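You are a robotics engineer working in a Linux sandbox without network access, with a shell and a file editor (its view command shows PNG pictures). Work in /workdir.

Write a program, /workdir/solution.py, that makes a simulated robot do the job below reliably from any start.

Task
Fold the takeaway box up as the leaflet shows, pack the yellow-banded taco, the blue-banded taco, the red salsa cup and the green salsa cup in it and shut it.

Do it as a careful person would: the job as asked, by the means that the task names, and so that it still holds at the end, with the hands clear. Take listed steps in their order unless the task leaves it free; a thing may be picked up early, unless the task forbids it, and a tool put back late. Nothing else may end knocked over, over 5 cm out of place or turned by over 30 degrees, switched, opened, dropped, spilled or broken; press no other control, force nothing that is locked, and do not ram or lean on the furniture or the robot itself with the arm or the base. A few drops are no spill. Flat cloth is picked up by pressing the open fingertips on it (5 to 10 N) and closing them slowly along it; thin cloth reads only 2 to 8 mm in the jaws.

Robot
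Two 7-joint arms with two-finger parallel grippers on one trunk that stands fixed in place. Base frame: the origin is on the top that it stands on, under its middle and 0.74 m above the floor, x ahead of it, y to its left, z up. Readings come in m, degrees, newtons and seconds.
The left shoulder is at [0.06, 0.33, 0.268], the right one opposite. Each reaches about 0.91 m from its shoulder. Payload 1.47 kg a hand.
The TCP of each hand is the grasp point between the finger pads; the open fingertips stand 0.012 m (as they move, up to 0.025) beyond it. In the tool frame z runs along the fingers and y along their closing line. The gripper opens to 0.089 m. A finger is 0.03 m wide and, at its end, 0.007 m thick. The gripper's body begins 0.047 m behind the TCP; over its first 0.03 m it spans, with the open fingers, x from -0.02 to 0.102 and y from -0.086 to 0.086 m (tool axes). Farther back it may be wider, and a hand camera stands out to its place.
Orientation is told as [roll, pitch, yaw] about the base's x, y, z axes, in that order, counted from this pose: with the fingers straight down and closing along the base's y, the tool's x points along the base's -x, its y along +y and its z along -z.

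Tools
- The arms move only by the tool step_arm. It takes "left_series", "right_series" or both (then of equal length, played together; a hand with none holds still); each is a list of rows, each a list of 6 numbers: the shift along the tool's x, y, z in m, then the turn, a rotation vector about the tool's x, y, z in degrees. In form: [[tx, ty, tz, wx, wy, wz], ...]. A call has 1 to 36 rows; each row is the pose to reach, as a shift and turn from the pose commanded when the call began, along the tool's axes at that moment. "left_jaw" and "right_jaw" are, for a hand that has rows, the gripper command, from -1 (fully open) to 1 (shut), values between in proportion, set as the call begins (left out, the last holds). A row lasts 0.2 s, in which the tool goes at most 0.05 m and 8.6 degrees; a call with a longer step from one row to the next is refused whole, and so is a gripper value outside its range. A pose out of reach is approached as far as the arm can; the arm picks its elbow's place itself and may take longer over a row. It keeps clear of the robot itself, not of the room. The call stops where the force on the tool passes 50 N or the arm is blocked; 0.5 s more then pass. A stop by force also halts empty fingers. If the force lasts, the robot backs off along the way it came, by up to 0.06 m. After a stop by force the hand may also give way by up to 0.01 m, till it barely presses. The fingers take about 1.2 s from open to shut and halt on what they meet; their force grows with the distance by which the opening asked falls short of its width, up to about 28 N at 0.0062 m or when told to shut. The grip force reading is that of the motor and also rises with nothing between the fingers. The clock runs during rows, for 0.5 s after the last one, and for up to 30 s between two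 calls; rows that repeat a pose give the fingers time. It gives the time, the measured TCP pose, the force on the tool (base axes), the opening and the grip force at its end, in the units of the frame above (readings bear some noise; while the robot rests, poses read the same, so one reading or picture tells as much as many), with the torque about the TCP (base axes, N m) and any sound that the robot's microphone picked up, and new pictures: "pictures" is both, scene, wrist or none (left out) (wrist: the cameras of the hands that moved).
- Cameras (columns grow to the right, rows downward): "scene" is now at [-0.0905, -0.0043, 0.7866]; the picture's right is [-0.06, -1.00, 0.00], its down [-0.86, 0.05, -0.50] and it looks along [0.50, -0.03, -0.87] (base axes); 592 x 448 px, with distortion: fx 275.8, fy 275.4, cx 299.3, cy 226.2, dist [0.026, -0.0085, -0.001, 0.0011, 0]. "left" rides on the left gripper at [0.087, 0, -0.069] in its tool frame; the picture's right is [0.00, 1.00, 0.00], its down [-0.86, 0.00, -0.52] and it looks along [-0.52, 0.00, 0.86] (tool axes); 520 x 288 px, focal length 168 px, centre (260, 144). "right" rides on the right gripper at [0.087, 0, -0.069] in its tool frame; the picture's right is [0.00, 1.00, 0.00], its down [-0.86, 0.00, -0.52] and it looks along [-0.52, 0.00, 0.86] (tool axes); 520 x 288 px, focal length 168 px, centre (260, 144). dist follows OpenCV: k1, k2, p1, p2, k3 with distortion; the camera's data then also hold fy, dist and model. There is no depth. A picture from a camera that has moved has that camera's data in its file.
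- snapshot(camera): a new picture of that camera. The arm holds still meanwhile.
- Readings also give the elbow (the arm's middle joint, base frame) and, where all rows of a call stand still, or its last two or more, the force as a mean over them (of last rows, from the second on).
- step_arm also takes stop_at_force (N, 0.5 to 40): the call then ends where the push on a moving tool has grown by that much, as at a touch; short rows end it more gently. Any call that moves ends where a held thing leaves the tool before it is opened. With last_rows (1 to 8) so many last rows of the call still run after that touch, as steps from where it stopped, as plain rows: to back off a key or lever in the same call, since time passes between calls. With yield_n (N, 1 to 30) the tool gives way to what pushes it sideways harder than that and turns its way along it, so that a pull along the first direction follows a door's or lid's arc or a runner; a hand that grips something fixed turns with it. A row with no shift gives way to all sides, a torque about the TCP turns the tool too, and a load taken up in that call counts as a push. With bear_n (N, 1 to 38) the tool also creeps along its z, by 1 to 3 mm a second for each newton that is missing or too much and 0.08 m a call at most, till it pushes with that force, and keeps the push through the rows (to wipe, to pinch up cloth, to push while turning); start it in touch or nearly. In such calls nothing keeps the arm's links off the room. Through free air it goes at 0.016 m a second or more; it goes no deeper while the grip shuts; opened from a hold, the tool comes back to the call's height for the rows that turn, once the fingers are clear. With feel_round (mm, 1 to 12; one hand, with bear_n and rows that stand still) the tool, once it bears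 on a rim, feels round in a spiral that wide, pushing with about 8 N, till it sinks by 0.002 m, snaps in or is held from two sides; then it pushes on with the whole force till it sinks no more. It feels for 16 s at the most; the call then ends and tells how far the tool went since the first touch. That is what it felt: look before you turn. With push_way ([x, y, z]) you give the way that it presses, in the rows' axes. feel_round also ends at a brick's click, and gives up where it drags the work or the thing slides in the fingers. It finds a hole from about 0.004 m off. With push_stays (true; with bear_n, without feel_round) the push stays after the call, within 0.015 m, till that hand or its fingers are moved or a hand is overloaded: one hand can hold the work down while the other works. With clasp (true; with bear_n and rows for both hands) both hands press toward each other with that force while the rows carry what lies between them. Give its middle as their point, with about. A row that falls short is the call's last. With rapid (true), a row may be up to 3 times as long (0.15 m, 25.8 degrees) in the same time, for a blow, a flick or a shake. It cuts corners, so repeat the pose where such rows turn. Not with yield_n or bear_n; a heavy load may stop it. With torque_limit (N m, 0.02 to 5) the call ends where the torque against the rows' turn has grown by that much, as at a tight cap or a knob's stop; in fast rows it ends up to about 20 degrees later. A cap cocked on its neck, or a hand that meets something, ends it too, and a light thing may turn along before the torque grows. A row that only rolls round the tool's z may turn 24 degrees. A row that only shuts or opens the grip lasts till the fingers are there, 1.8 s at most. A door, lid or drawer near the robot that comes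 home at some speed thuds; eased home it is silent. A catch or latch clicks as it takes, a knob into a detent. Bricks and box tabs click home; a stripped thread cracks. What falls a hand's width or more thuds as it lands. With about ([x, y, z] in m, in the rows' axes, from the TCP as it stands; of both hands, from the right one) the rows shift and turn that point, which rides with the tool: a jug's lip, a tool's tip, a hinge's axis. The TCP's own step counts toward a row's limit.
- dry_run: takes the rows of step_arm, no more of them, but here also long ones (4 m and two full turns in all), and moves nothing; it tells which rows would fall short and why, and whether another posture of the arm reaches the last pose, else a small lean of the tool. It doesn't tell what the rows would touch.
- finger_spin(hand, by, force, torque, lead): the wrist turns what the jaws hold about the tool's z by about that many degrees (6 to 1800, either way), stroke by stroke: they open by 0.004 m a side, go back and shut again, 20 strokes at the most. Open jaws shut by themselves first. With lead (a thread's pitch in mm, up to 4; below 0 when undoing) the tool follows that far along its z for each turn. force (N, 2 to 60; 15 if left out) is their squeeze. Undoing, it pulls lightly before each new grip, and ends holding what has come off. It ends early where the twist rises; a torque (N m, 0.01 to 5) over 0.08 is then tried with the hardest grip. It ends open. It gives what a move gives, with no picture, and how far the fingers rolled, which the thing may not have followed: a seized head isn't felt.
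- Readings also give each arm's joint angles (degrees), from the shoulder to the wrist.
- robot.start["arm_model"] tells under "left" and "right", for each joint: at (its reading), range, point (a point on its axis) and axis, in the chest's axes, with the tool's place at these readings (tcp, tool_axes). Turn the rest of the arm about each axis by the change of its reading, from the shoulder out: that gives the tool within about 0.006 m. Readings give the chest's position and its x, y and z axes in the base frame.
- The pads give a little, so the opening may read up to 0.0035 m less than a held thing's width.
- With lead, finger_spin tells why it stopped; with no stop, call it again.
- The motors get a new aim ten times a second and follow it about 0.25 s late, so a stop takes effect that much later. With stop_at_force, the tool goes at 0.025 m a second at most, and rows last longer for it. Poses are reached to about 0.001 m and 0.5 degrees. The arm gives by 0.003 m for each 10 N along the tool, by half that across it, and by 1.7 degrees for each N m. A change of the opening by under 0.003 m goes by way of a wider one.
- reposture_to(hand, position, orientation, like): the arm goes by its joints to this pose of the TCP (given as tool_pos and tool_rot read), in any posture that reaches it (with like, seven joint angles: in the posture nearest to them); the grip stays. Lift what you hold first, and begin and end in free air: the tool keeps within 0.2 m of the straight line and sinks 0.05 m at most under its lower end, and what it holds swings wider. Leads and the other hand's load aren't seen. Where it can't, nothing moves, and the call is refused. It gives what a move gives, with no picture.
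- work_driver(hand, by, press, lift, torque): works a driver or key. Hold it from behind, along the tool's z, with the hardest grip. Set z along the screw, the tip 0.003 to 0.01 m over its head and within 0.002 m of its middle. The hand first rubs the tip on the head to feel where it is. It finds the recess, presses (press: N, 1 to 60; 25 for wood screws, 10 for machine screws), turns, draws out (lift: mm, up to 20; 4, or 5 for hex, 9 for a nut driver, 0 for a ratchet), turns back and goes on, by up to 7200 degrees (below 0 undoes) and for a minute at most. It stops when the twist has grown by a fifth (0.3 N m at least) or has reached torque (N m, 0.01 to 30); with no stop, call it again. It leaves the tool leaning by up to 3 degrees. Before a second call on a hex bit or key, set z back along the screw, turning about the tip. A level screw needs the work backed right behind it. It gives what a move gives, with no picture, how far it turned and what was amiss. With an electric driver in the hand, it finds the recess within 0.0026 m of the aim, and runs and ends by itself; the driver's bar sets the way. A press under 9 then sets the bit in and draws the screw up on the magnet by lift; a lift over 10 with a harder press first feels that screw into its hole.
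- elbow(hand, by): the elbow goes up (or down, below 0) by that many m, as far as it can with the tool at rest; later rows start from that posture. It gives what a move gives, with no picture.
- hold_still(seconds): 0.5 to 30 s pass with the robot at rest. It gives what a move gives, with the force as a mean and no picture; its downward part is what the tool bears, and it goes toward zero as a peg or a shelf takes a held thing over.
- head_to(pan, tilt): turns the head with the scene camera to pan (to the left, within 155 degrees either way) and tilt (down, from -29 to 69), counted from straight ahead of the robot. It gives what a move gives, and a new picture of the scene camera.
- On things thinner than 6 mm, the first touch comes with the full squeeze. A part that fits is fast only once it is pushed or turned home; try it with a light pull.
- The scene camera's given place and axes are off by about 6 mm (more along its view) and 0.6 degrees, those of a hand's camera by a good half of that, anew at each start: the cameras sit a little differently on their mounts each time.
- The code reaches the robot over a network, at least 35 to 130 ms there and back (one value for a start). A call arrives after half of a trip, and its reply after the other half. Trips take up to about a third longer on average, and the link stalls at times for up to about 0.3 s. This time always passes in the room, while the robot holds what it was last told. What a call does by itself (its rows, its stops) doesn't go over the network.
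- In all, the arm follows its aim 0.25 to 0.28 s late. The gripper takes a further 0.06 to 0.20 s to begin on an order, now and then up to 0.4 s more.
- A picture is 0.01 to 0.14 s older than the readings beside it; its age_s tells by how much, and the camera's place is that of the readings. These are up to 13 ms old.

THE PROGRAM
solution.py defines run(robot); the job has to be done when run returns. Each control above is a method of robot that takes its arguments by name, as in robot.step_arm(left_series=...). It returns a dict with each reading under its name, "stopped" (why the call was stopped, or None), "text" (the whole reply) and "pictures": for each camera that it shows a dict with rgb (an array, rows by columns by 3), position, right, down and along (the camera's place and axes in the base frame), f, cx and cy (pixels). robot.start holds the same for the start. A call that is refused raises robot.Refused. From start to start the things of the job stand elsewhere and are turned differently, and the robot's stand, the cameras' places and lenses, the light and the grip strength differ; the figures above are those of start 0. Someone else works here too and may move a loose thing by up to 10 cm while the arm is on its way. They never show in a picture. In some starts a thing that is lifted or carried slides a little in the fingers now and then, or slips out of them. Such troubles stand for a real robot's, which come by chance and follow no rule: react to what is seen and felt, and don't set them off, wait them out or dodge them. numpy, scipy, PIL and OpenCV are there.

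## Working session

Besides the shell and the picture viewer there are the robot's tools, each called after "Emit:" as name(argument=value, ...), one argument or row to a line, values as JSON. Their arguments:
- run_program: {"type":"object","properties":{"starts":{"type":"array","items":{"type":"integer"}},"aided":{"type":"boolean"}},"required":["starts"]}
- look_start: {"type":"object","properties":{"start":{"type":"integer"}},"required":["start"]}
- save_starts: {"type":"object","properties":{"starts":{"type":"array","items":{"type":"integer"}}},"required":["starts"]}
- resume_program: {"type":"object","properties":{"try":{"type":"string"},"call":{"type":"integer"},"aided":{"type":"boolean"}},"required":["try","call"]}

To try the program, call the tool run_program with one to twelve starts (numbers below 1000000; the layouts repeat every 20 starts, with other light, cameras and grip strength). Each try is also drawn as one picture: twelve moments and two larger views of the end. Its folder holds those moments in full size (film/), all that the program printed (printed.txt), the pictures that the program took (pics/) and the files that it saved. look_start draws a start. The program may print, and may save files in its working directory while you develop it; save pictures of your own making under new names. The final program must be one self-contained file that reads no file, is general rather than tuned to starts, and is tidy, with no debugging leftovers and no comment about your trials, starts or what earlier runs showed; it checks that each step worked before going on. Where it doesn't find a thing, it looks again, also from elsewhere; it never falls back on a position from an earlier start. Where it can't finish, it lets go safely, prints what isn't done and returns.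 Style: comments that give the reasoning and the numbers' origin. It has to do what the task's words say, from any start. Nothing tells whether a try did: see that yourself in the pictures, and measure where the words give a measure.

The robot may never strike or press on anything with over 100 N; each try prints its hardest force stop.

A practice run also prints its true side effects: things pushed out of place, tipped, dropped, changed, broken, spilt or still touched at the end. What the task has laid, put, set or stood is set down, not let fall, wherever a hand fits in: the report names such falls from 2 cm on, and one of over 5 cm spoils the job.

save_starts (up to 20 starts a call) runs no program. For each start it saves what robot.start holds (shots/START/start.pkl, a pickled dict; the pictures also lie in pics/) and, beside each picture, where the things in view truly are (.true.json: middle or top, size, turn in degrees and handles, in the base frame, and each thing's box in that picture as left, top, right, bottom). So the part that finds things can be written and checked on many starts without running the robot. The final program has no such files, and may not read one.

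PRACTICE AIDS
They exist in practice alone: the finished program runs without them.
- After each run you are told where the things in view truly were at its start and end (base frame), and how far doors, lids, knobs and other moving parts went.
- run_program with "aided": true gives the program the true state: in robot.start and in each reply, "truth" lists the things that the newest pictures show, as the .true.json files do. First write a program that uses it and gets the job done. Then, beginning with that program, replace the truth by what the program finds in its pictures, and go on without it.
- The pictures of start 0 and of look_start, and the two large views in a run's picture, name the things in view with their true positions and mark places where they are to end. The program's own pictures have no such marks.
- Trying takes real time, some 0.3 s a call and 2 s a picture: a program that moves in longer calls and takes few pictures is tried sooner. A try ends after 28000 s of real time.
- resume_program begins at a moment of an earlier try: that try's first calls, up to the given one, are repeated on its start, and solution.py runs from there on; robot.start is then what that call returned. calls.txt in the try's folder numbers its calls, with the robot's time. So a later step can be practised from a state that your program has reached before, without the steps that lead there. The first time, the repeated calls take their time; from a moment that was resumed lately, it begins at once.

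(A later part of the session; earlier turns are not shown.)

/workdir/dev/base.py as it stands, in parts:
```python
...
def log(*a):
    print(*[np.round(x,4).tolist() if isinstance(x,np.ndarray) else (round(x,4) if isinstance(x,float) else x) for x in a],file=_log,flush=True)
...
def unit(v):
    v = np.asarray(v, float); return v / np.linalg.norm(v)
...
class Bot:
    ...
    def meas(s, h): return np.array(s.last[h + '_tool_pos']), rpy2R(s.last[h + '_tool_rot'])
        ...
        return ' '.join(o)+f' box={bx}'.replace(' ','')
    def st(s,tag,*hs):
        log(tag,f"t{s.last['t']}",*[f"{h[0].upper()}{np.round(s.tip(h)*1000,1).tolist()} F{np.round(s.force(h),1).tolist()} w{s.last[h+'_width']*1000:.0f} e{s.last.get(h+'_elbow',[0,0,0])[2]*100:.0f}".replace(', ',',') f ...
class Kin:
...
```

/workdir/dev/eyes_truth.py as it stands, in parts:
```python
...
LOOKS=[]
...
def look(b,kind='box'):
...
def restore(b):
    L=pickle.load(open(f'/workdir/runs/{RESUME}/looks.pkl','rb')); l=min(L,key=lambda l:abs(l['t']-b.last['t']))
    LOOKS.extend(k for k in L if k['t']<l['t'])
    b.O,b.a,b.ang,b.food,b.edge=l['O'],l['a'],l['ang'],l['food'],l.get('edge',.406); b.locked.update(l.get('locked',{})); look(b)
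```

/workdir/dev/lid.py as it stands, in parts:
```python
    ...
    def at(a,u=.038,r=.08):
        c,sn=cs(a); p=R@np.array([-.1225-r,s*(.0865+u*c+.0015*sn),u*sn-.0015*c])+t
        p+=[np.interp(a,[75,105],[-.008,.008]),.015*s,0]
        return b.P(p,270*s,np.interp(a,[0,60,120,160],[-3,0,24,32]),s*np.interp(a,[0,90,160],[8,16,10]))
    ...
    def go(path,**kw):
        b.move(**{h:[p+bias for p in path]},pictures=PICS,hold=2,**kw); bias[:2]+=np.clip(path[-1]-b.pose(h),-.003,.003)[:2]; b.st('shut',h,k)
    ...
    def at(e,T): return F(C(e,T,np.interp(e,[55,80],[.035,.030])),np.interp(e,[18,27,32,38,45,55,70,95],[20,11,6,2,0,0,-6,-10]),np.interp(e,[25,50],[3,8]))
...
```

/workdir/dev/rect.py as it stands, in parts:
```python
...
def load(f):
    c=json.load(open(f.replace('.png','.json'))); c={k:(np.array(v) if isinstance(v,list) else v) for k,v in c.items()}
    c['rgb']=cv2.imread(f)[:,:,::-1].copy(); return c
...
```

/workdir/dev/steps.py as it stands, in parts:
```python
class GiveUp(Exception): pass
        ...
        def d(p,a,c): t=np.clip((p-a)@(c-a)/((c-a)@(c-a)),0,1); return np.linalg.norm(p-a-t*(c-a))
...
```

```bash
cd /workdir; cat dev/food.py dev/lid.py dev/eyes_truth.py dev/main.py dev/mk.sh dev/lg.sh dev/rect.py dev/mont.py
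```

```text
FOOD={'yellow-banded taco':(-.004,-.040),'blue-banded taco':(-.004,.013),'red salsa cup':(-.029,.042),'green salsa cup':(.021,.042)}
def azimuth(h,p):
    d=p[:2]-shoulder(h); return math.degrees(math.atan2(d[1],d[0]))
def grasp_pose(h,xy,z,cam,beta,gamma,w):
    az=azimuth(h,np.array(xy)); mid=az+180*SIDE[h]; yaw=mid+(cam+180-mid+180)%360-180
    p=np.r_[0,0,0,yaw,beta*cs(cam)+gamma*cs(cam+90)]; p[:3]=np.r_[xy,z]-axes(p)[:,2]*reach(w); return p
def in_reach(b,h,path):
    rows=rows_for(b.cmd[h],path)
    if MOCK: return True
    r=b.r.dry_run(**{h+'_series':rows}); ok='fall short' not in r['text']
    if not ok: log('  dry',r['text'][:130])
    return ok
def grasps(b,h,name,z,w):
    f=b.food[name]; taco='taco' in name; out=[]
    for cam in (f[2],f[2]+180) if taco else range(0,360,15):
        for beta in (12,20,28):
            for gamma in ((0,-8,8,-15,15) if taco else (0,)):
                out.append((cam,beta,gamma,grasp_pose(h,f[:2],z,cam,beta,gamma,w)))
    room=Room(b,h,w+.024,skip=name); P=np.array([o[3] for o in out]); room.floor=-.1
    gap=np.minimum(room.gaps(P),room.gaps(P+[0,0,.09,0,0,0]))
    cost=[beta+3*abs(gamma)+2000*max(0,.03-g)+.05*abs(p[3]-180*SIDE[h]) for (cam,beta,gamma,p),g in zip(out,gap)]
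    return [(cost[i],*out[i]) for i in np.argsort(cost)]
def fetch(b,name):
    h='left' if b.food[name][1]>0 else 'right'; x,y=FOOD[name]
    s=SIDE[h]; go=lambda p,**kw:b.move(**{h:p},**kw); taco='taco' in name
    w=.039 if taco else .045; z=.009 if taco else .016
    travel(b,OTHER[h],rest_pose(b,OTHER[h]))
    for tries in range(4):
        for cost,cam,beta,gamma,p in grasps(b,h,name,z,w)[:8]:
            zz=z+.02*math.sin(math.radians(abs(gamma))); p=lifted(p,zz-z)
            path,gap=route(Room(b,h,w+.024),b.cmd[h],lifted(p,.09))
            if in_reach(b,h,path+[p]): break
        log('grasp',name,cost,cam,beta,gamma,gap); was=b.food[name].copy()
        go(path,**W(h,w+.024),hold=1); look_food(b,h,name)
        if np.linalg.norm(b.food[name][:2]-was[:2])<.012 and (not taco or abs((b.food[name][2]-was[2]+90)%180-90)<12): break
    if taco: cam+=(b.food[name][2]-cam+90)%180-90
    p=grasp_pose(h,b.food[name][:2],zz,cam,beta,gamma,w)
    go([lifted(p,.05),p],v=.03,hold=1); ask=w-.0012; want=7 if taco else 14
    for i in range(8):
        go(p,**W(h,ask),hold=4,laden=True); F=b.last[h+'_grasp_force']; log('ask',ask,b.last[h+'_width'],F)
        if F>want-2 or MOCK:
            go(lifted(p,.012),v=.006,hold=3,laden=True); F=b.last[h+'_grasp_force']; b.st('lift',h); log(F)
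            if F>want-3 or MOCK: break
            go(p,v=.006,laden=True)
        go(p,**W(h,w+.009),hold=2); ask-=min((want-F)/3500,.0015 if taco else .003)
    go(lifted(p,.03),v=.015,laden=True)
    dz=zz+.003; c=axes(p).T@(np.r_[b.food[name][:2],.014]-p[:3])
    load=[np.r_[c+d*axes(p).T@np.r_[cs(cam),0],.02] for d in ((-.035,0,.035) if taco else (0,))]
    D=lambda up:b.P([x,y,dz+up],180*s,beta,gamma,w)
    travel(b,h,D(.08),load=load,skip=name,v=.03,hold=1,pictures=PICS); b.st('over',h); log(b.last[h+'_grasp_force'])
    go(D(.001),v=.015,hold=1,laden=True); b.st('down',h)
    go(D(.001),**W(h,w+.007),hold=3)
    go([D(.11)],v=.03); b.food[name]=np.r_[b.P([x,y,0],0)[:2],b.a]; review(b,h,OTHER[h]); show_food(b)
def show_food(b): log([(n[:3],np.round(b.B.T@(b.th[n]['centre']-b.O)*1000).tolist(),b.th[n]['yaw'],b.th[n]['tilt']) for n in b.food])
def push_tacos(b,h):
    s=SIDE[h]; go=lambda p,**kw:b.move(**{h:p},**kw)
    Q=lambda y,z:b.P([-.004,y,z],180*s,12,0)
    travel(b,OTHER[h],rest_pose(b,OTHER[h]))
    travel(b,h,Q(.053,.10),w=0); go(Q(.053,.012),v=.03); go(Q(.0135,.012),v=.008,hold=1); b.st('push',h)
    go([Q(.02,.012),Q(.02,.11)],v=.03); review(b,h,OTHER[h]); show_food(b)
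def rest_pose(b,h): return watch_pose(b,h)+[0,.08*SIDE[h],0,0,0,0]
def pose_of(p,R,near):
    up=-R[:,2]; n=np.hypot(*up[:2]); lean=up[:2]/max(n,1e-9)*math.degrees(math.atan2(n,up[2]))
    F=axes([0,0,0,0,*lean]).T@R; yaw=-math.degrees(math.atan2(F[1,0],F[0,0]))
    return np.r_[p,near+(yaw-near+180)%360-180,lean]
def tuck_pose(b,k,T,L=0,out=0.,phi=35,y=.015):
    s=SIDE[k]; R,t=card_frames(dict(b.ang,lid=L,tuck=T))['tuck']; c,sn=cs(phi)
    z=np.array([c,-s*sn,0]); x=np.array([sn,s*c,0]); A=b.B@R@np.c_[x,np.cross(z,x),z]
    tip=b.O+b.B@(R@np.array([-.2455-.016,s*y,0])+t)
    return pose_of(tip-A[:,2]*(reach(0)+out),A,270*s+b.a)
def take_tuck(b,k):
    travel(b,k,tuck_pose(b,k,0,out=.07),w=.04); b.move(**{k:tuck_pose(b,k,0)},hold=1); b.move(**{k:tuck_pose(b,k,0)},**W(k,0),hold=4); b.st('pinch',k)
def leave_tuck(b,k,T=0):
    b.move(**{k:b.cmd[k]},**W(k,.04),hold=3); b.move(**{k:tuck_pose(b,k,T,out=.07)})
def fold_wing(b,h,top=168,seconds=10):
    s=SIDE[h]; k=OTHER[h]; go=lambda p,**kw:b.move(**{h:p},**kw); R,t=card_frames(dict(b.ang,lid=0))['lid']
    def at(a,u=.038,r=.08):
        c,sn=cs(a); p=R@np.array([-.1225-r,s*(.0865+u*c+.0015*sn),u*sn-.0015*c])+t
        p+=[np.interp(a,[75,105],[-.008,.008]),.015*s,0]
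        return b.P(p,270*s,np.interp(a,[0,60,120,160],[-3,0,24,32]),s*np.interp(a,[0,90,160],[8,16,10]))
    take_tuck(b,k); travel(b,h,lifted(at(-30,.045),.07),w=0)
    go([at(-30,.04)]+[at(a,np.interp(a,[0,40],[.033,.038])) for a in np.linspace(-12,top,23)],hold=2)
    press(b,h,seconds=seconds)
    go([at(a) for a in np.linspace(top,70,8)]+[at(62,.06),lifted(at(62,.07),.03)]); b.ang['wing'+N(h)]=95
    leave_tuck(b,k); review(b,h,k)
def crease_tuck(b,k='left',top=102):
    go=lambda p,**kw:b.move(**{k:p},**kw)
    travel(b,OTHER[k],rest_pose(b,OTHER[k])); take_tuck(b,k)
    go([lifted(tuck_pose(b,k,T),-.003) for T in np.linspace(0,top,15)],hold=2)
    press(b,k,seconds=6)
    go([tuck_pose(b,k,T) for T in np.linspace(top,55,7)],hold=1); leave_tuck(b,k,55); b.ang['tuck']=55; review(b,k,OTHER[k])
def shut(b,h='left'):
    s=SIDE[h]; k=OTHER[h]; w=.062; bias=np.zeros(6); T0=b.ang['tuck']-5; e0=180-b.ang['back']-b.ang['lid']
    def go(path,**kw):
        b.move(**{h:[p+bias for p in path]},pictures=PICS,hold=2,**kw); bias[:2]+=np.clip(path[-1]-b.pose(h),-.003,.003)[:2]; b.st('shut',h,k)
    def H(e): return np.array([-.064,.0015])+.0585*cs(np.interp(e,[82,92],[89,180-b.ang['back']]))
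    def F(c,lean,ly=0): return b.P([c[0],.012*s,c[1]],270*s,lean,ly*s,w,off=(0,s*w/2,0))
    def C(e,T,d=.035): return H(e)+.123*cs(e)+d*cs(e-T)+.0015*cs(e-T+90)
    def at(e,T): return F(C(e,T,np.interp(e,[55,80],[.035,.030])),np.interp(e,[18,27,32,38,45,55,70,95],[20,11,6,2,0,0,-6,-10]),np.interp(e,[25,50],[3,8]))
    S=lambda x,z,y=.012:b.P([x,-y*s,z],0,-13,-8*s,.05,off=(-.015,0,0))
    travel(b,k,rest_pose(b,k)); travel(b,h,lifted(at(e0,T0),.04),w=w)
    go([at(e0,T0)]+[at(e,T) for e,T in ((92,66),(88,74),(80,77),(70,79),(62,80),(55,81)) if e<e0],v=.01)
    b.ang.update(back=91,lid=34,tuck=81)
    travel(b,k,S(-.08,.035,.02),w=.05)
    b.move(**{k:S(-.066,.028)},hold=1); b.move(**{k:b.cmd[k]+(b.cmd[k]-b.pose(k))*[1,1,0,0,0,0]},hold=1); b.st('stop',k)
    b.ang.update(lid=70)
    go([at(50,86),at(45,91)],v=.012)
    go([at(38,100),at(32,105)],v=.012)
    go([at(27,107),at(22,107),at(18,106)],v=.006)
    c=C(18,106)
    go([F(c+[.002,.002],10),F(c+[.006,.002],3)],w=2.5)
    go([F(c+[.014,.001],0),F([c[0]+.02,.061],0)],v=.003)
    go([F([c[0]+.02,.056],0)],v=.002)
    press(b,h,seconds=15)
    b.move(**{h:[F(c+[.02,.02],0),F(c+[.03,.08],10,10)]},v=.01); b.move(**{k:[S(-.08,.035),S(-.08,.09,.03)]})
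    b.ang.update(lid=90,tuck=90); review(b,h,k)
PICS='both'
NAMES={'front wall':'front','back wall':'back','lid':'lid','tuck flap':'tuck'}
for _s,_n in (('right ','+'),('left ','-')): NAMES.update({_s+k:v+_n for k,v in {'front ear':'fear','back ear':'bear','outer wall':'outer','wall top':'top','inner wall':'inner','lid wing':'wing'}.items()})
EDGES={(277,38):.402,(256,61):.391,(255,-86):.403,(226,87):.403,(273,63):.402,(250,51):.398,(182,-67):.356,(276,55):.396,(259,98):.394,(252,30):.411,(244,46):.411,(169,-104):.355,(235,66):.377,(248,20):.404,(243,103):.394,(200,-49):.374,(250,114):.402,(251,46):.406,(251,105):.400,(209,-59):.407}
LOOKS=[]
def record(b,kind):
    LOOKS.append(dict(kind=kind,edge=getattr(b,'edge',.397),locked=dict(b.locked),t=b.last['t'],O=b.O.copy(),a=b.a,ang=dict(b.ang),food=dict(b.food),truth=b.last.get('truth'),cmd=dict(b.cmd),meas={h:(b.meas(h),b.last[h+'_width']) for h in HANDS},pics={c:{k:v for k,v in p.items() if k!='rgb'} for c,p in b.last['pictures'].items()}))
    if not MOCK: pickle.dump(LOOKS,open('looks.pkl','wb'))
def look(b,kind='box'):
    b.move(**{h:b.cmd[h] for h in HANDS},pictures='both'); record(b,kind); b.st('look')
    if MOCK and b.O.any(): return
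    b.frame()
    for t in b.last.get('truth') or []:
        if 'now' in t: b.ang[NAMES[t['name'].replace('takeaway box ','')]]=t['now']
        if 'back ear' in t['name']: b.ang['back']=math.degrees(math.atan2(t['axis'][2]*(1 if 'left' in t['name'] else -1),(b.B.T@t['axis'])[0]*(-1 if 'left' in t['name'] else 1)))
    log({n:round(v) for n,v in b.ang.items() if abs(v)>.5})
    for n,t in b.th.items():
        if n in FOOD: b.food[n]=np.r_[t['centre'][:2],t['yaw']]
def look_food(b,h,name):
    b.move(**{h:b.cmd[h]},pictures='both'); record(b,name)
def survey(b):
    b.ang={n:0 for n in BLANK}; b.O=np.array([.25,0,0]); b.move(**{h:b.cmd[h] for h in HANDS})
    order=sorted(HANDS,key=lambda h:SIDE[h]*b.cmd[h][1])
    for h in order: travel(b,h,np.array([.40,.28*SIDE[h],.26,180*SIDE[h],0,0]))
    if not MOCK: b.last=b.r.head_to(pan=0,tilt=62)
    b.O=np.zeros(3); look(b,'survey')
    b.edge=EDGES[min(EDGES,key=lambda k:np.linalg.norm(np.array(k)/1000-b.O[:2]))]-.005
    b.move(**{h:np.array([.31,b.O[1]/2+.15*SIDE[h],.17,270*SIDE[h],0,15*SIDE[h]]) for h in HANDS}); look(b,'survey')
    review(b)
def restore(b):
    L=pickle.load(open(f'/workdir/runs/{RESUME}/looks.pkl','rb')); l=min(L,key=lambda l:abs(l['t']-b.last['t']))
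    LOOKS.extend(k for k in L if k['t']<l['t'])
    b.O,b.a,b.ang,b.food,b.edge=l['O'],l['a'],l['ang'],l['food'],l.get('edge',.406); b.locked.update(l.get('locked',{})); look(b)
PICS=None; RESUME='062_start9'
def until(b,what,done,step,tries=3):
    for i in range(tries):
        if done(): return
        log('====',what,i); step()
    need(done(),what)
def at_edge(b):
    x,y=work_place(b)
    until(b,'carry',lambda:abs(b.O[0]-x)<.007 and abs(b.O[1]-y)<.02 and abs(b.a)<4,lambda:carry(b,x,y))
def fold_box(b):
    A=b.ang
    until(b,'front wall',lambda:A['front']>72,lambda:front_wall(b))
    until(b,'back crease',lambda:A['back']>14,lambda:(at_edge(b),crease_back(b)))
    for h in ('right','left'): until(b,'wall top',lambda:A['top'+N(h)]>35,lambda:(at_edge(b),crease_top(b,h)))
    until(b,'back wall',lambda:A['back']>76,lambda:back_wall(b))
    for h in ('left','right'): until(b,'ears',lambda:min(A['fear'+N(h)],A['bear'+N(h)])>65,lambda:(at_edge(b),ears(b,h)))
    for h in ('right','left'): until(b,'side',lambda:b.locked[h],lambda:(at_edge(b),fold_side(b,h)),1)
def pack(b):
    x=min(b.O[0],max(b.edge-.06,.315)); y=b.O[1]
    until(b,'carry',lambda:abs(b.O[0]-x)<.01 and abs(b.a)<4,lambda:carry(b,x,y))
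    for name in FOOD:
        until(b,name,lambda:np.abs((b.B.T@(np.r_[b.food[name][:2],0]-b.O))[:2]/[.06,.085]).max()<1,lambda:fetch(b,name))
        if name=='blue-banded taco': push_tacos(b,'right')
def close(b):
    A=b.ang
    for h in HANDS: until(b,'wing',lambda:A['wing'+N(h)]>87,lambda:fold_wing(b,h))
    until(b,'tuck',lambda:A['tuck']>40,lambda:crease_tuck(b))
    until(b,'shut',lambda:A['lid']+A['back']>175,lambda:shut(b),1)
def run(robot):
    b=Bot(robot); b.locked={h:False for h in HANDS}
    try: (restore if robot.start['t']>1 else survey)(b); fold_box(b); pack(b); close(b); log('DONE')
    except GiveUp as e: log('GIVE UP',e); print('gave up',e)
cd /workdir; cat dev/base.py dev/card.py dev/plan.py dev/steps.py dev/food.py dev/lid.py dev/eyes_truth.py dev/main.py > solution.py
[ -n "$1" ] && python3 dev/mock.py $1 solution.py -v 2>&1 | grep -E "BAD|Error|line " | grep -v "{'jl': -\?[0-9]*}" | cut -c1-${2:-200}
true
R=${1:-$(ls -d /workdir/runs/* | tail -1)}; grep -v "^frame\|^look\|^hold" $R/log.txt | sed -E "s/ box=.*//; s/'//g; s/: /:/g; s/ e[0-9]+//g" | cut -c1-190
import numpy as np, cv2, json, math
def load(f):
    c=json.load(open(f.replace('.png','.json'))); c={k:(np.array(v) if isinstance(v,list) else v) for k,v in c.items()}
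    c['rgb']=cv2.imread(f)[:,:,::-1].copy(); return c
def proj(c,P):
    d=P-c['position']; x=d@c['right']; y=d@c['down']; z=d@c['along']; x=x/z; y=y/z
    if 'dist' in c:
        k1,k2,p1,p2,k3=c['dist']; r=x*x+y*y; s=1+k1*r+k2*r*r+k3*r**3
        x,y=x*s+2*p1*x*y+p2*(r+2*x*x), y*s+p1*(r+2*y*y)+2*p2*x*y
    return np.stack([c['cx']+c['f']*x,c['cy']+c.get('fy',c['f'])*y],-1)
def rect(c,O,a,xr,yr,res,z=.003):
    X,Y=np.meshgrid(np.arange(xr[0],xr[1],res),np.arange(yr[0],yr[1],res),indexing='ij')
    ca,sa=math.cos(a),math.sin(a)
    P=np.stack([O[0]+ca*X-sa*Y,O[1]+sa*X+ca*Y,0*X+z],-1); uv=proj(c,P).astype(np.float32)
    return cv2.remap(c['rgb'],uv[...,0],uv[...,1],cv2.INTER_CUBIC)
import sys
from PIL import Image, ImageDraw
def mont(files, out, cols=2, scale=1.0):
    ims=[Image.open(f).convert('RGB') for f in files]
    ims=[im.resize((int(im.width*scale),int(im.height*scale)),Image.LANCZOS) for im in ims]
    w=max(i.width for i in ims); h=max(i.height for i in ims)
    W=Image.new('RGB',(w*cols,h*((len(ims)+cols-1)//cols)))
    for i,im in enumerate(ims):
        ImageDraw.Draw(im).text((3,3),files[i].split('/')[-1],fill=(255,255,0)); W.paste(im,((i%cols)*w,(i//cols)*h))
    W.save(out)
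if __name__=='__main__': mont(sys.argv[4:],sys.argv[1],int(sys.argv[2]),float(sys.argv[3]))
```

```bash
cd /workdir; mkdir -p data; for r in 067_start0 067_start6 067_start8 067_start17 064_start9 062_start9 063_start9; do du -sh runs/$r; ls runs/$r runs/$r/pics | head -12; done 2>&1 | head -60; for r in 067_start0 067_start6 067_start8 067_start17 064_start9 062_start9 063_start9; do cp -r runs/$r data/; done; sh dev/lg.sh runs/067_start6
```

```text
30M	runs/067_start0
runs/067_start0:
calls.txt
film
film.png
log.txt
looks.pkl
pics
printed.txt
solution.py

runs/067_start0/pics:
000_left.json
13M	runs/067_start6
runs/067_start6:
calls.txt
film
film.png
log.txt
looks.pkl
pics
printed.txt
solution.py

runs/067_start6/pics:
000_left.json
28M	runs/067_start8
runs/067_start8:
calls.txt
film
film.png
log.txt
looks.pkl
pics
printed.txt
solution.py

runs/067_start8/pics:
000_left.json
28M	runs/067_start17
runs/067_start17:
calls.txt
film
film.png
log.txt
looks.pkl
pics
printed.txt
solution.py

runs/067_start17/pics:
000_left.json
33M	runs/064_start9
runs/064_start9:
calls.txt
film
film.png
log.txt
looks.pkl
pics
{}
{}
{}
==== front wall 0
bear1 t43.2 R[-19.7,31.0,6.0] F[-4.4,-7.0,37.6] w89 
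down t46.8 L[142.8,31.1,0.0] F[0.3,0.4,0.4] w0 
push t48.6 R[-19.7,31.1,5.9] F[-4.0,-6.9,37.7] w89 L[136.6,30.8,1.2] F[9.7,1.8,0.0] w0 
push t49.7 R[-19.7,31.1,5.9] F[-3.7,-6.6,37.7] w89 L[136.5,31.0,1.2] F[17.7,1.0,-0.2] w0 
stroke1 t51.7 R[-20.0,31.3,5.9] F[-5.6,-6.2,36.6] w89 L[132.0,31.0,23.0] F[16.7,3.4,1.3] w0 
push t56.4 R[-20.0,31.3,5.9] F[-3.8,-6.0,37.8] w89 L[135.9,29.5,1.1] F[10.6,-0.9,-0.1] w0 
stroke2 t59.0 R[-20.0,31.5,5.9] F[-5.7,-5.7,38.4] w89 L[120.7,30.1,35.4] F[5.6,-3.1,-0.2] w0 
press t63.8 L[37.1,29.0,20.0] F[6.8,9.4,25.3] w0 
{front:94, fear+:-38, fear-:-38}
==== back crease 0
==== carry 0
pinch t99.1 R[63.5,-28.1,29.4] F[-0.1,-0.0,0.0] w3 
moved t103.1 R[62.6,-28.9,29.4] F[0.8,0.4,-0.2] w3 
{front:94, fear+:-38, fear-:-38}
pinch t119.8 R[63.0,-41.6,25.8] F[-0.1,0.2,-0.2] w3 
bear1 t126.2 L[-100.4,50.9,6.9] F[-0.9,1.9,14.4] w0 
lift t131.2 L[-100.2,49.7,7.2] F[-1.7,0.1,16.6] w0 R[-10.1,-45.3,132.9] F[0.7,4.4,-3.0] w3 
{front:90, back:2, outer+:1, fear+:-38, fear-:-38}
==== back crease 1
pinch t154.5 R[63.3,-41.1,23.6] F[-0.3,0.1,-0.1] w3 
bear2 t162.8 L[-101.7,51.1,6.7] F[-1.8,0.5,15.5] w0 
lift t167.8 L[-100.2,48.0,9.7] F[0.0,-1.1,21.0] w0 R[-11.5,-46.1,128.3] F[-0.2,6.5,-6.3] w3 
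{front:81, back:1, outer+:1, fear+:-38, fear-:-38}
==== back crease 2
pinch t190.7 R[65.3,-46.0,23.5] F[1.5,-0.4,0.5] w3 
bear2 t199.0 L[-102.0,49.7,6.8] F[-1.8,-0.2,14.0] w0 
lift t204.0 L[-101.6,49.6,9.5] F[-3.3,1.9,20.9] w0 R[-12.3,-44.3,132.2] F[-0.3,-1.5,-6.4] w3 
{front:81, back:1, outer+:1, fear+:-38, fear-:-38}
GIVE UP back crease
```

View /workdir/runs/067_start6/film.png

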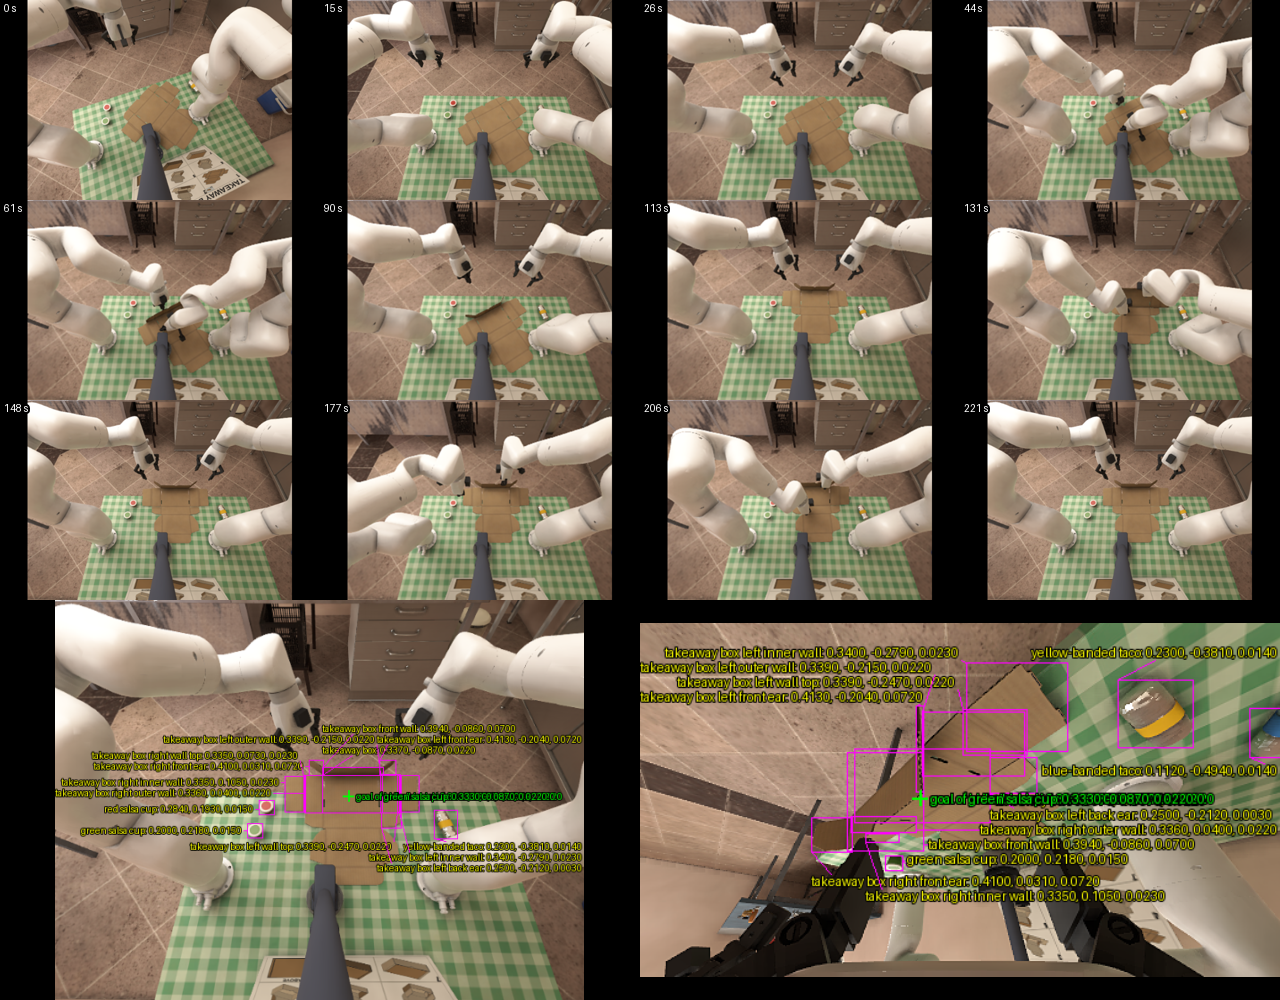

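```bash
cd /workdir; sh dev/lg.sh runs/067_start8 | cut -c1-170 | awk '/==== wall top 0/||/==== side/||/==== shut/{p=1} /==== back wall/||/==== carry/||/==== wing/{p=0} p' ; grep "^frame" runs/067_start8/log.txt | cut -c1-60 | head -40 | tr '\n' ';'
```

```text
==== wall top 0
bear2 t171.1 L[-6.3,-114.5,3.7] F[0.3,1.7,16.9] w0 
   !! [stopped in row 6 (right hand):the force on the tool passed its limit at 70 N (the readings are from after the stop); the commanded pose is now the measured one]
under t172.9 L[-6.3,-114.4,5.1] F[-0.7,0.2,3.8] w0 R[58.9,-249.6,0.6] F[1.8,-0.6,3.2] w0 
creased t179.3 L[-6.1,-114.2,5.1] F[-0.3,1.8,3.8] w0 R[58.4,-148.4,44.2] F[0.6,-1.8,-0.1] w0 
{front:89, back:22, fear+:-31, top-:40, inner-:1, fear-:-31}
==== wall top 0
==== side 0
bear2 t419.2 L[-12.1,48.0,6.3] F[-0.6,0.3,19.6] w0 
square t427.7 R[-52.4,-118.1,133.7] F[-1.5,0.4,0.2] w0 
square t438.7 R[77.7,-62.3,38.8] F[3.8,-1.1,1.4] w0 
after t439.9 R[113.5,-62.4,57.5] F[0.1,-0.2,-0.8] w0 
up t449.6 L[-12.4,47.9,6.3] F[-0.3,0.5,19.2] w0 R[57.2,-107.5,47.0] F[0.1,-1.2,-0.3] w0 
in t456.5 R[7.6,-82.6,62.3] F[-0.5,-0.3,0.4] w56 
down t457.9 R[8.8,-80.2,51.3] F[-0.5,-1.9,2.8] w53 
down t459.3 R[7.6,-80.6,39.2] F[0.8,0.9,2.1] w48 
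down t461.2 R[8.1,-82.0,29.0] F[-0.1,0.8,2.2] w41 
down t463.1 R[7.9,-85.0,20.4] F[0.3,1.3,1.9] w33 
down t464.6 R[7.1,-87.1,12.1] F[-0.3,1.8,1.5] w27 
pinch t466.4 L[-12.1,46.8,6.5] F[0.3,-1.3,18.0] w0 R[7.3,-96.9,13.9] F[-2.7,-0.8,7.9] w9 
   !! [heard:click, click]
press t473.8 L[-12.1,46.9,6.5] F[0.6,-1.3,18.0] w0 R[-8.2,-92.9,62.3] F[-8.1,-3.9,19.5] w0 
clicks 2
{front:85, back:86, top+:50, inner+:1, fear+:88, bear+:83, outer-:90, top-:92, inner-:88, fear-:90, bear-:90, wing-:1}
==== side 0
bear2 t497.9 R[-11.5,-47.9,6.5] F[-1.5,-0.8,21.4] w0 
   !! [stopped in row 7 (left hand):the force on the tool passed its limit at 54 N (the readings are from after the stop); the commanded pose is now the measured one]
up t507.2 R[-11.0,-48.3,8.3] F[-0.3,-2.0,5.7] w0 L[57.7,106.6,48.8] F[0.7,1.4,-1.1] w0 
in t512.6 L[8.2,81.6,62.4] F[0.3,0.7,0.6] w56 
down t514.0 L[8.4,79.8,49.6] F[-0.2,0.6,1.1] w53 
down t515.4 L[9.1,78.7,40.8] F[-1.1,-0.0,6.2] w48 
down t516.8 L[7.7,82.8,30.1] F[0.1,-1.9,1.1] w40 
down t518.1 L[7.6,85.5,20.6] F[-0.0,-1.0,0.9] w34 
down t519.5 L[6.9,86.6,12.2] F[0.0,-1.3,0.3] w27 
pinch t521.3 R[-11.2,-48.2,6.8] F[0.3,0.1,3.2] w0 L[7.7,94.6,12.1] F[-1.3,-0.2,6.5] w9 
   !! [heard:click, click]
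press t528.8 R[-11.2,-48.0,6.9] F[0.2,-0.3,3.0] w0 L[-6.9,91.2,62.2] F[-7.5,3.9,22.6] w0 
clicks 2
{front:85, back:85, outer+:90, top+:92, inner+:87, fear+:90, bear+:90, outer-:90, top-:92, inner-:88, fear-:90, bear-:90, wing-:1}
==== shut 0
shut t876.0 L[8.1,12.1,146.5] F[1.0,0.4,2.2] w62 R[56.2,-230.8,181.3] F[0.3,-0.2,-0.2] w89 
stop t888.6 R[-80.8,-11.6,24.6] F[-0.5,-0.3,-0.3] w50 
shut t890.4 L[19.2,12.8,124.1] F[1.6,-0.2,2.7] w62 R[-80.8,-11.6,24.5] F[-0.0,0.2,-0.0] w50 
shut t892.0 L[23.0,13.0,96.3] F[3.4,1.0,2.3] w63 R[-81.5,-11.9,24.5] F[-2.2,-0.7,0.1] w50 
shut t894.2 L[28.4,11.1,78.4] F[1.7,2.0,7.6] w64 R[-81.5,-11.8,24.7] F[-3.1,-0.4,0.5] w50 
shut t897.5 L[29.8,10.9,83.1] F[-11.1,3.1,33.5] w69 R[-80.9,-11.5,24.7] F[-0.2,-0.1,0.0] w50 
shut t899.7 L[44.9,9.8,78.5] F[-11.1,0.8,32.9] w78 R[-80.9,-11.4,24.7] F[0.1,-0.1,0.3] w50 
shut t901.3 L[49.3,10.1,72.8] F[-4.5,-1.2,25.9] w82 R[-80.9,-11.4,24.7] F[-0.1,0.3,0.3] w50 
press t901.3 L[49.3,10.1,72.8] F[-4.5,-1.2,25.9] w82 
   !! [stopped in row 7 (left hand):the held thing left the tool; the commanded pose is now the measured one]
{front:85, back:91, lid:43, tuck:64, outer+:90, top+:92, inner+:88, fear+:90, bear+:90, wing+:98, outer-:90, top-:91, inner-:88, fear-:90, bear-:90, wing-:94}
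GIVE UP shut
frame [0.259, 0.098, 0.0] 24.8765;frame [0.259, 0.098, 0.0] 24.8765;frame [0.259, 0.098, 0.0] 24.8765;frame [0.259, 0.1, 0.0] 24.6125;frame [0.36, 0.0, 0.0] 0.2923;frame [0.357, 0.002, 0.0] 0.2908;frame [0.344, 0.012, 0.0] 4.6669;frame [0.361, 0.0, 0.0] -0.0;frame [0.362, 0.0, 0.0] 0.8725;frame [0.365, 0.002, 0.0] 1.4613;frame [0.365, 0.002, 0.0] 1.1691;frame [0.365, 0.003, 0.0] 1.4613;frame [0.364, 0.001, 0.0] 0.8725;frame [0.366, 0.001, 0.0] 1.0;frame [0.333, 0.002, 0.0] -0.0;frame [0.333, 0.002, 0.0] -0.0;frame [0.333, 0.002, 0.0] -0.0;frame [0.333, 0.002, 0.0] -0.0;frame [0.333, 0.002, 0.0] -0.0;frame [0.333, 0.002, 0.0] -0.0;frame [0.334, 0.002, 0.0] -0.0;frame [0.334, 0.002, 0.0] -0.0;frame [0.333, 0.0, 0.0] 0.5846;frame [0.34, -0.002, 0.0] -0.0;
```

```bash
cd /workdir; for r in 064_start9 067_start0 067_start17; do echo $r; sh dev/lg.sh runs/$r | cut -c1-200 | tac | awk '{print} /==== shut/{getline; print; exit}' | tac; grep "^frame" runs/$r/log.txt | tail -2; done; ls runs/067_start8/film
```

```text
064_start9
{front:91, back:85, tuck:54, outer+:90, top+:92, inner+:87, fear+:90, bear+:90, wing+:97, outer-:90, top-:86, inner-:93, fear-:90, bear-:90, wing-:94}
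==== shut 0
shut t846.5 L[8.6,12.4,146.1] F[0.6,0.3,2.2] w62 R[57.7,-231.1,181.7] F[-0.1,0.2,0.1] w89 
stop t857.4 R[-80.2,-12.3,24.2] F[-0.2,0.1,-0.3] w50 
shut t859.2 L[20.2,11.5,123.1] F[1.9,1.1,2.2] w62 R[-80.3,-12.3,24.4] F[-0.7,-0.3,0.0] w50 
shut t860.8 L[23.5,12.4,96.2] F[3.7,0.0,2.0] w63 R[-81.6,-11.7,24.4] F[-2.3,-0.7,0.3] w50 
shut t863.0 L[27.1,11.6,75.7] F[2.8,-0.6,6.8] w62 R[-81.7,-11.8,24.4] F[-3.7,-1.1,0.6] w50 
shut t865.6 L[29.4,12.3,68.5] F[-0.1,0.9,6.2] w63 R[-80.3,-12.0,24.3] F[-1.0,0.2,0.2] w50 
   !! [stopped in row 3 (left hand):the held thing left the tool; the commanded pose is now the measured one]
shut t868.7 L[45.7,11.2,62.3] F[-1.8,0.3,2.8] w62 R[-80.4,-10.6,24.3] F[-0.1,-0.0,0.3] w50 
shut t870.3 L[46.1,11.6,58.7] F[-1.0,-1.2,3.9] w62 R[-80.4,-10.6,24.3] F[0.1,-0.2,0.2] w50 
press t870.3 L[46.1,11.6,58.7] F[-1.0,-1.2,3.9] w62 
{front:89, back:91, lid:91, tuck:90, outer+:90, top+:92, inner+:87, fear+:90, bear+:90, wing+:97, outer-:90, top-:86, inner-:93, fear-:90, bear-:90, wing-:94}
DONE
frame [0.342, 0.002, 0.0] 0.5846
frame [0.351, 0.002, 0.0] -0.8725
067_start0
{front:85, back:85, tuck:54, outer+:90, top+:86, inner+:93, fear+:90, bear+:90, wing+:96, outer-:90, top-:87, inner-:92, fear-:90, bear-:90, wing-:96}
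==== shut 0
shut t903.5 L[9.0,13.1,147.8] F[0.3,-0.8,1.9] w62 R[63.6,-228.9,178.8] F[-0.1,-0.3,0.1] w88 
stop t914.8 R[-80.3,-11.8,24.6] F[0.2,0.7,-0.7] w50 
shut t916.6 L[18.2,11.6,124.5] F[2.2,1.2,2.6] w62 R[-80.5,-11.9,24.6] F[-0.4,0.2,0.3] w50 
shut t918.2 L[23.4,13.0,95.8] F[3.5,1.5,2.2] w62 R[-81.2,-12.3,24.3] F[-2.9,-0.7,0.6] w50 
shut t920.4 L[29.6,10.8,79.3] F[2.3,0.1,9.0] w64 R[-81.4,-12.4,24.2] F[-3.1,-1.1,0.8] w50 
shut t923.0 L[28.0,9.7,83.0] F[-9.3,4.7,30.2] w68 R[-79.9,-11.4,24.7] F[0.1,-0.3,-0.1] w50 
   !! [stopped in row 4 (left hand):the force on the tool passed its limit at 50 N (the readings are from after the stop); the commanded pose is now the measured one]
shut t924.4 L[35.7,8.0,83.2] F[2.3,0.3,4.9] w60 R[-79.9,-11.5,24.6] F[0.5,-0.6,-0.1] w50 
   !! [stopped in row 4 (left hand):the held thing left the tool; the commanded pose is now the measured one]
shut t929.4 L[49.7,16.0,58.5] F[-1.8,-1.5,4.6] w63 R[-79.9,-11.5,24.6] F[0.1,-0.2,-0.2] w50 
press t929.4 L[49.7,16.0,58.5] F[-1.8,-1.5,4.6] w63 
{front:89, back:91, lid:91, tuck:90, outer+:90, top+:86, inner+:93, fear+:90, bear+:90, wing+:96, outer-:90, top-:87, inner-:92, fear-:90, bear-:90, wing-:95}
DONE
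frame [0.336, 0.004, 0.0] -0.8725
frame [0.348, 0.004, 0.0] -1.7534
067_start17
{front:91, back:85, lid:-2, tuck:49, outer+:90, top+:89, inner+:91, fear+:90, bear+:90, wing+:93, outer-:90, top-:87, inner-:92, fear-:90, bear-:90, wing-:96}
==== shut 0
shut t842.1 L[9.3,11.8,147.4] F[0.3,-0.3,1.8] w62 R[61.5,-228.2,180.0] F[-0.1,0.2,0.2] w89 
stop t853.6 R[-81.1,-11.4,24.9] F[-0.2,-0.1,-0.6] w50 
shut t855.4 L[19.1,11.6,124.6] F[2.3,0.3,2.8] w63 R[-81.2,-11.3,24.9] F[-0.5,0.1,0.1] w50 
shut t856.9 L[24.1,12.7,97.8] F[4.5,0.7,3.1] w63 R[-81.9,-11.3,25.0] F[-2.9,-0.8,0.4] w50 
shut t859.1 L[29.5,12.9,77.1] F[6.7,0.6,4.0] w63 R[-83.6,-11.6,25.0] F[-5.1,-0.7,1.4] w50 
shut t861.7 L[29.9,11.9,69.6] F[4.8,0.5,4.5] w63 R[-83.7,-11.5,24.8] F[-5.3,-0.6,0.8] w50 
   !! [stopped in row 5 (left hand):the held thing left the tool; the commanded pose is now the measured one]
shut t864.7 L[42.0,10.6,62.7] F[-3.5,-0.5,8.2] w63 R[-81.4,-12.5,25.1] F[-0.1,-0.1,-0.1] w50 
shut t866.5 L[45.9,10.6,62.1] F[-4.5,-0.1,16.8] w64 R[-81.3,-12.6,25.1] F[-0.1,-0.0,0.1] w50 
press t866.5 L[45.9,10.6,62.1] F[-4.5,-0.1,16.8] w64 
{front:91, back:91, lid:55, tuck:47, outer+:90, top+:89, inner+:91, fear+:90, bear+:90, wing+:93, outer-:90, top-:87, inner-:92, fear-:90, bear-:90, wing-:96}
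GIVE UP shut
frame [0.328, 0.082, 0.0] -0.5846
frame [0.336, 0.081, 0.0] -0.0
00_0s.png
01_39s.png
02_111s.png
03_170s.png
04_245s.png
05_357s.png
06_513s.png
07_602s.png
08_649s.png
09_708s.png
10_828s.png
11_935s.png
```

View /workdir/runs/067_start8/film.png

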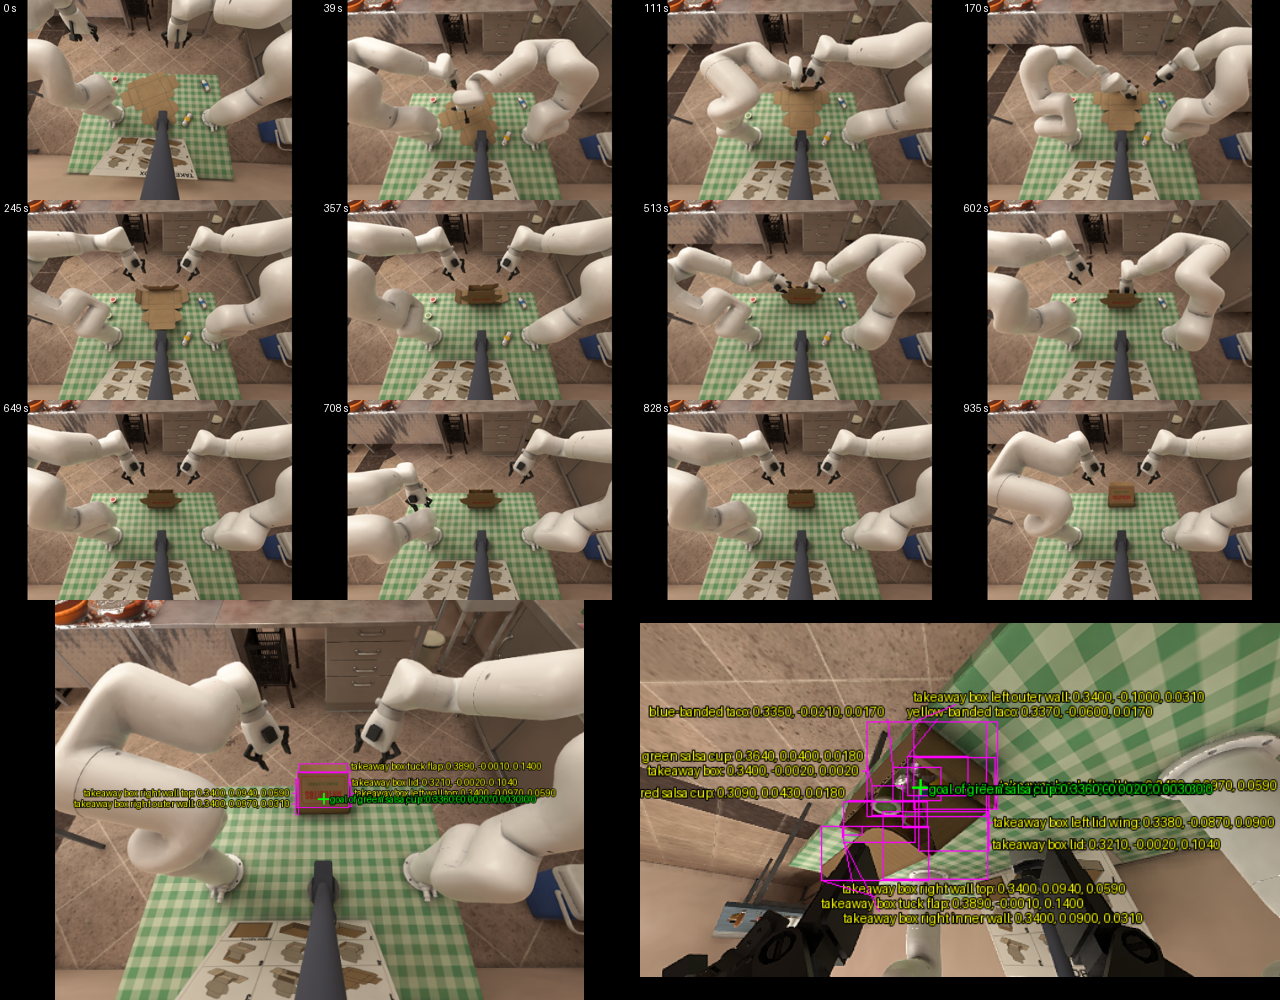

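```bash
cd /workdir; cat > dev/calls.py <<'E'
import sys,re
r=sys.argv[1]; L=open(f'/workdir/runs/{r}/log.txt').read().split('\n'); C=open(f'/workdir/runs/{r}/calls.txt').read().split('\n')
T={}
for c in C:
    m=re.match(r'\s*(\d+)\D.*?([\d.]+) s',c)
    if m: T[float(m.group(2))]=int(m.group(1))
last=None;o=[]
for l in L:
    if l.startswith('look t'): last=float(l.split()[1][1:])
    if l.startswith('====') and last: o.append(f"{l[5:]}@{T[min(T,key=lambda t:abs(t-last))]}")
print('; '.join(o))
E
head -3 runs/067_start17/calls.txt; for r in 067_start17 067_start8 067_start0 067_start6; do python3 dev/calls.py $r; done; python3 - <<'E'
import pickle
L=pickle.load(open('/workdir/runs/067_start17/looks.pkl','rb'))
print([t['name'] for t in L[-1]['truth']]); print([t for t in L[-1]['truth'] if 'tuck' in t['name']]); print(L[-1]['pics']['left'].keys())
E
```

```text
1 0.8 s step_arm
2 7.4 s step_arm
3 15.8 s step_arm
front wall 0@11; back crease 0@40; carry 0@40; wall top 0@69; wall top 0@83; back wall 0@100; ears 0@116; carry 0@116; ears 0@146; side 0@168; side 0@205; carry 0@235; yellow-banded taco 0@245; blue-banded taco 0@265; red salsa cup 0@294; green salsa cup 0@314; wing 0@334; wing 0@347; tuck 0@360; shut 0@373
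front wall 0@11; back crease 0@40; carry 0@40; wall top 0@69; wall top 0@84; carry 0@84; back wall 0@108; ears 0@124; ears 0@146; side 0@168; side 0@205; carry 0@235; yellow-banded taco 0@245; blue-banded taco 0@267; red salsa cup 0@296; green salsa cup 0@316; wing 0@334; wing 0@347; tuck 0@360; shut 0@373
front wall 0@11; back crease 0@39; carry 0@39; wall top 0@68; wall top 0@83; back wall 0@98; ears 0@114; carry 0@114; ears 0@145; side 0@168; side 0@205; carry 0@236; yellow-banded taco 0@246; blue-banded taco 0@264; red salsa cup 0@289; red salsa cup 1@319; green salsa cup 0@335; wing 0@353; wing 0@366; tuck 0@379; shut 0@392
front wall 0@11; back crease 0@36; carry 0@36; back crease 1@64; back crease 2@83
['takeaway box', 'yellow-banded taco', 'blue-banded taco', 'red salsa cup', 'green salsa cup', 'takeaway box right lid wing', 'takeaway box left lid wing', 'takeaway box right wall top', 'takeaway box left wall top', 'takeaway box tuck flap', 'takeaway box right outer wall', 'takeaway box left outer wall', 'takeaway box lid', 'takeaway box front wall', 'takeaway box back wall']
[{'name': 'takeaway box tuck flap', 'centre': [0.401, 0.081, 0.123], 'handles': [[0.418, 0.081, 0.119]], 'moves': 'turns', 'axis': [0.0, 1.0, 0.0], 'pivot': [0.376, 0.081, 0.129], 'now': 46.9, 'shut_open': [90.0, 0.0]}]
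dict_keys(['position', 'right', 'down', 'along', 'f', 'cx', 'cy', 'age_s'])
```

```bash
cd /workdir; python3 - <<'E'
import re
s=open('dev/eyes_truth.py').read()
s=s[:s.index('def restore')]+'''def restore(b):
    import glob; best=None
    for f in sorted(glob.glob('/workdir/runs/*/looks.pkl')):
        try: L=pickle.load(open(f,'rb'))
        except Exception: continue
        for l in L:
            d=abs(l['t']-b.last['t'])+100*np.linalg.norm(l['meas']['left'][0][0]-b.meas('left')[0])
            if best is None or d<best[0]-1e-6: best=(d,l,L,f)
    d,l,L,f=best; log('restore',f,d)
    LOOKS.extend(k for k in L if k['t']<l['t'])
    b.O,b.a,b.ang,b.food,b.edge=l['O'],l['a'],l['ang'],l['food'],l.get('edge',.406); b.locked.update(l.get('locked',{})); look(b)
def trace(b):
    T={t['name'].replace('takeaway box ',''):t for t in b.last.get('truth') or []}; o=[]
    F=lambda p:np.round((b.B.T@(np.array(p)-b.O))*1000).astype(int).tolist()
    if 'takeaway box' in T: o.append(f"box{F(T['takeaway box']['centre'])}")
    if 'tuck flap' in T:
        t=T['tuck flap']; p=np.array(t['pivot']); d=unit(np.array(t['handles'][0])-p); o.append(f"crease{F(p)[::2]} edge{F(p+d*.0515)[::2]} T{t['now']:.0f}")
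    for n in ('lid','front wall','back wall'):
        if n in T: o.append(f"{n[0]}{T[n]['now']:.0f}")
    log('     ',*o)
'''
open('dev/eyes_truth.py','w').write(s)
s=open('dev/lid.py').read()
s=s.replace("b.st('shut',h,k)\n","b.st('shut',h,k); trace(b)\n")
s=s.replace("""    go([at(50,86),at(45,91)],v=.012)
    go([at(38,100),at(32,105)],v=.012)
    go([at(27,107),at(22,107),at(18,106)],v=.006)
""","""    go([at(50,86),at(45,91)],v=.012)
    go([at(38,100)],v=.012); go([at(32,105)],v=.012)
    go([at(27,107)],v=.006); go([at(22,107)],v=.006); go([at(18,106)],v=.006)
""")
s=s.replace("b.st('shut',h,k); trace","b.st('shut',h,k,brief=1); trace")
open('dev/lid.py','w').write(s)
s=open('dev/base.py').read()
s=s.replace("def st(s,tag,*hs):","def st(s,tag,*hs,brief=0):").replace("if s.last.get('pictures') else '')","if s.last.get('pictures') and not brief else '')")
open('dev/base.py','w').write(s)
s=open('dev/main.py').read()
s=s.replace("PICS=None; RESUME='062_start9'","PICS='both'")
open('dev/main.py','w').write(s)
E
sh dev/mk.sh
```

```text
(no output)
```

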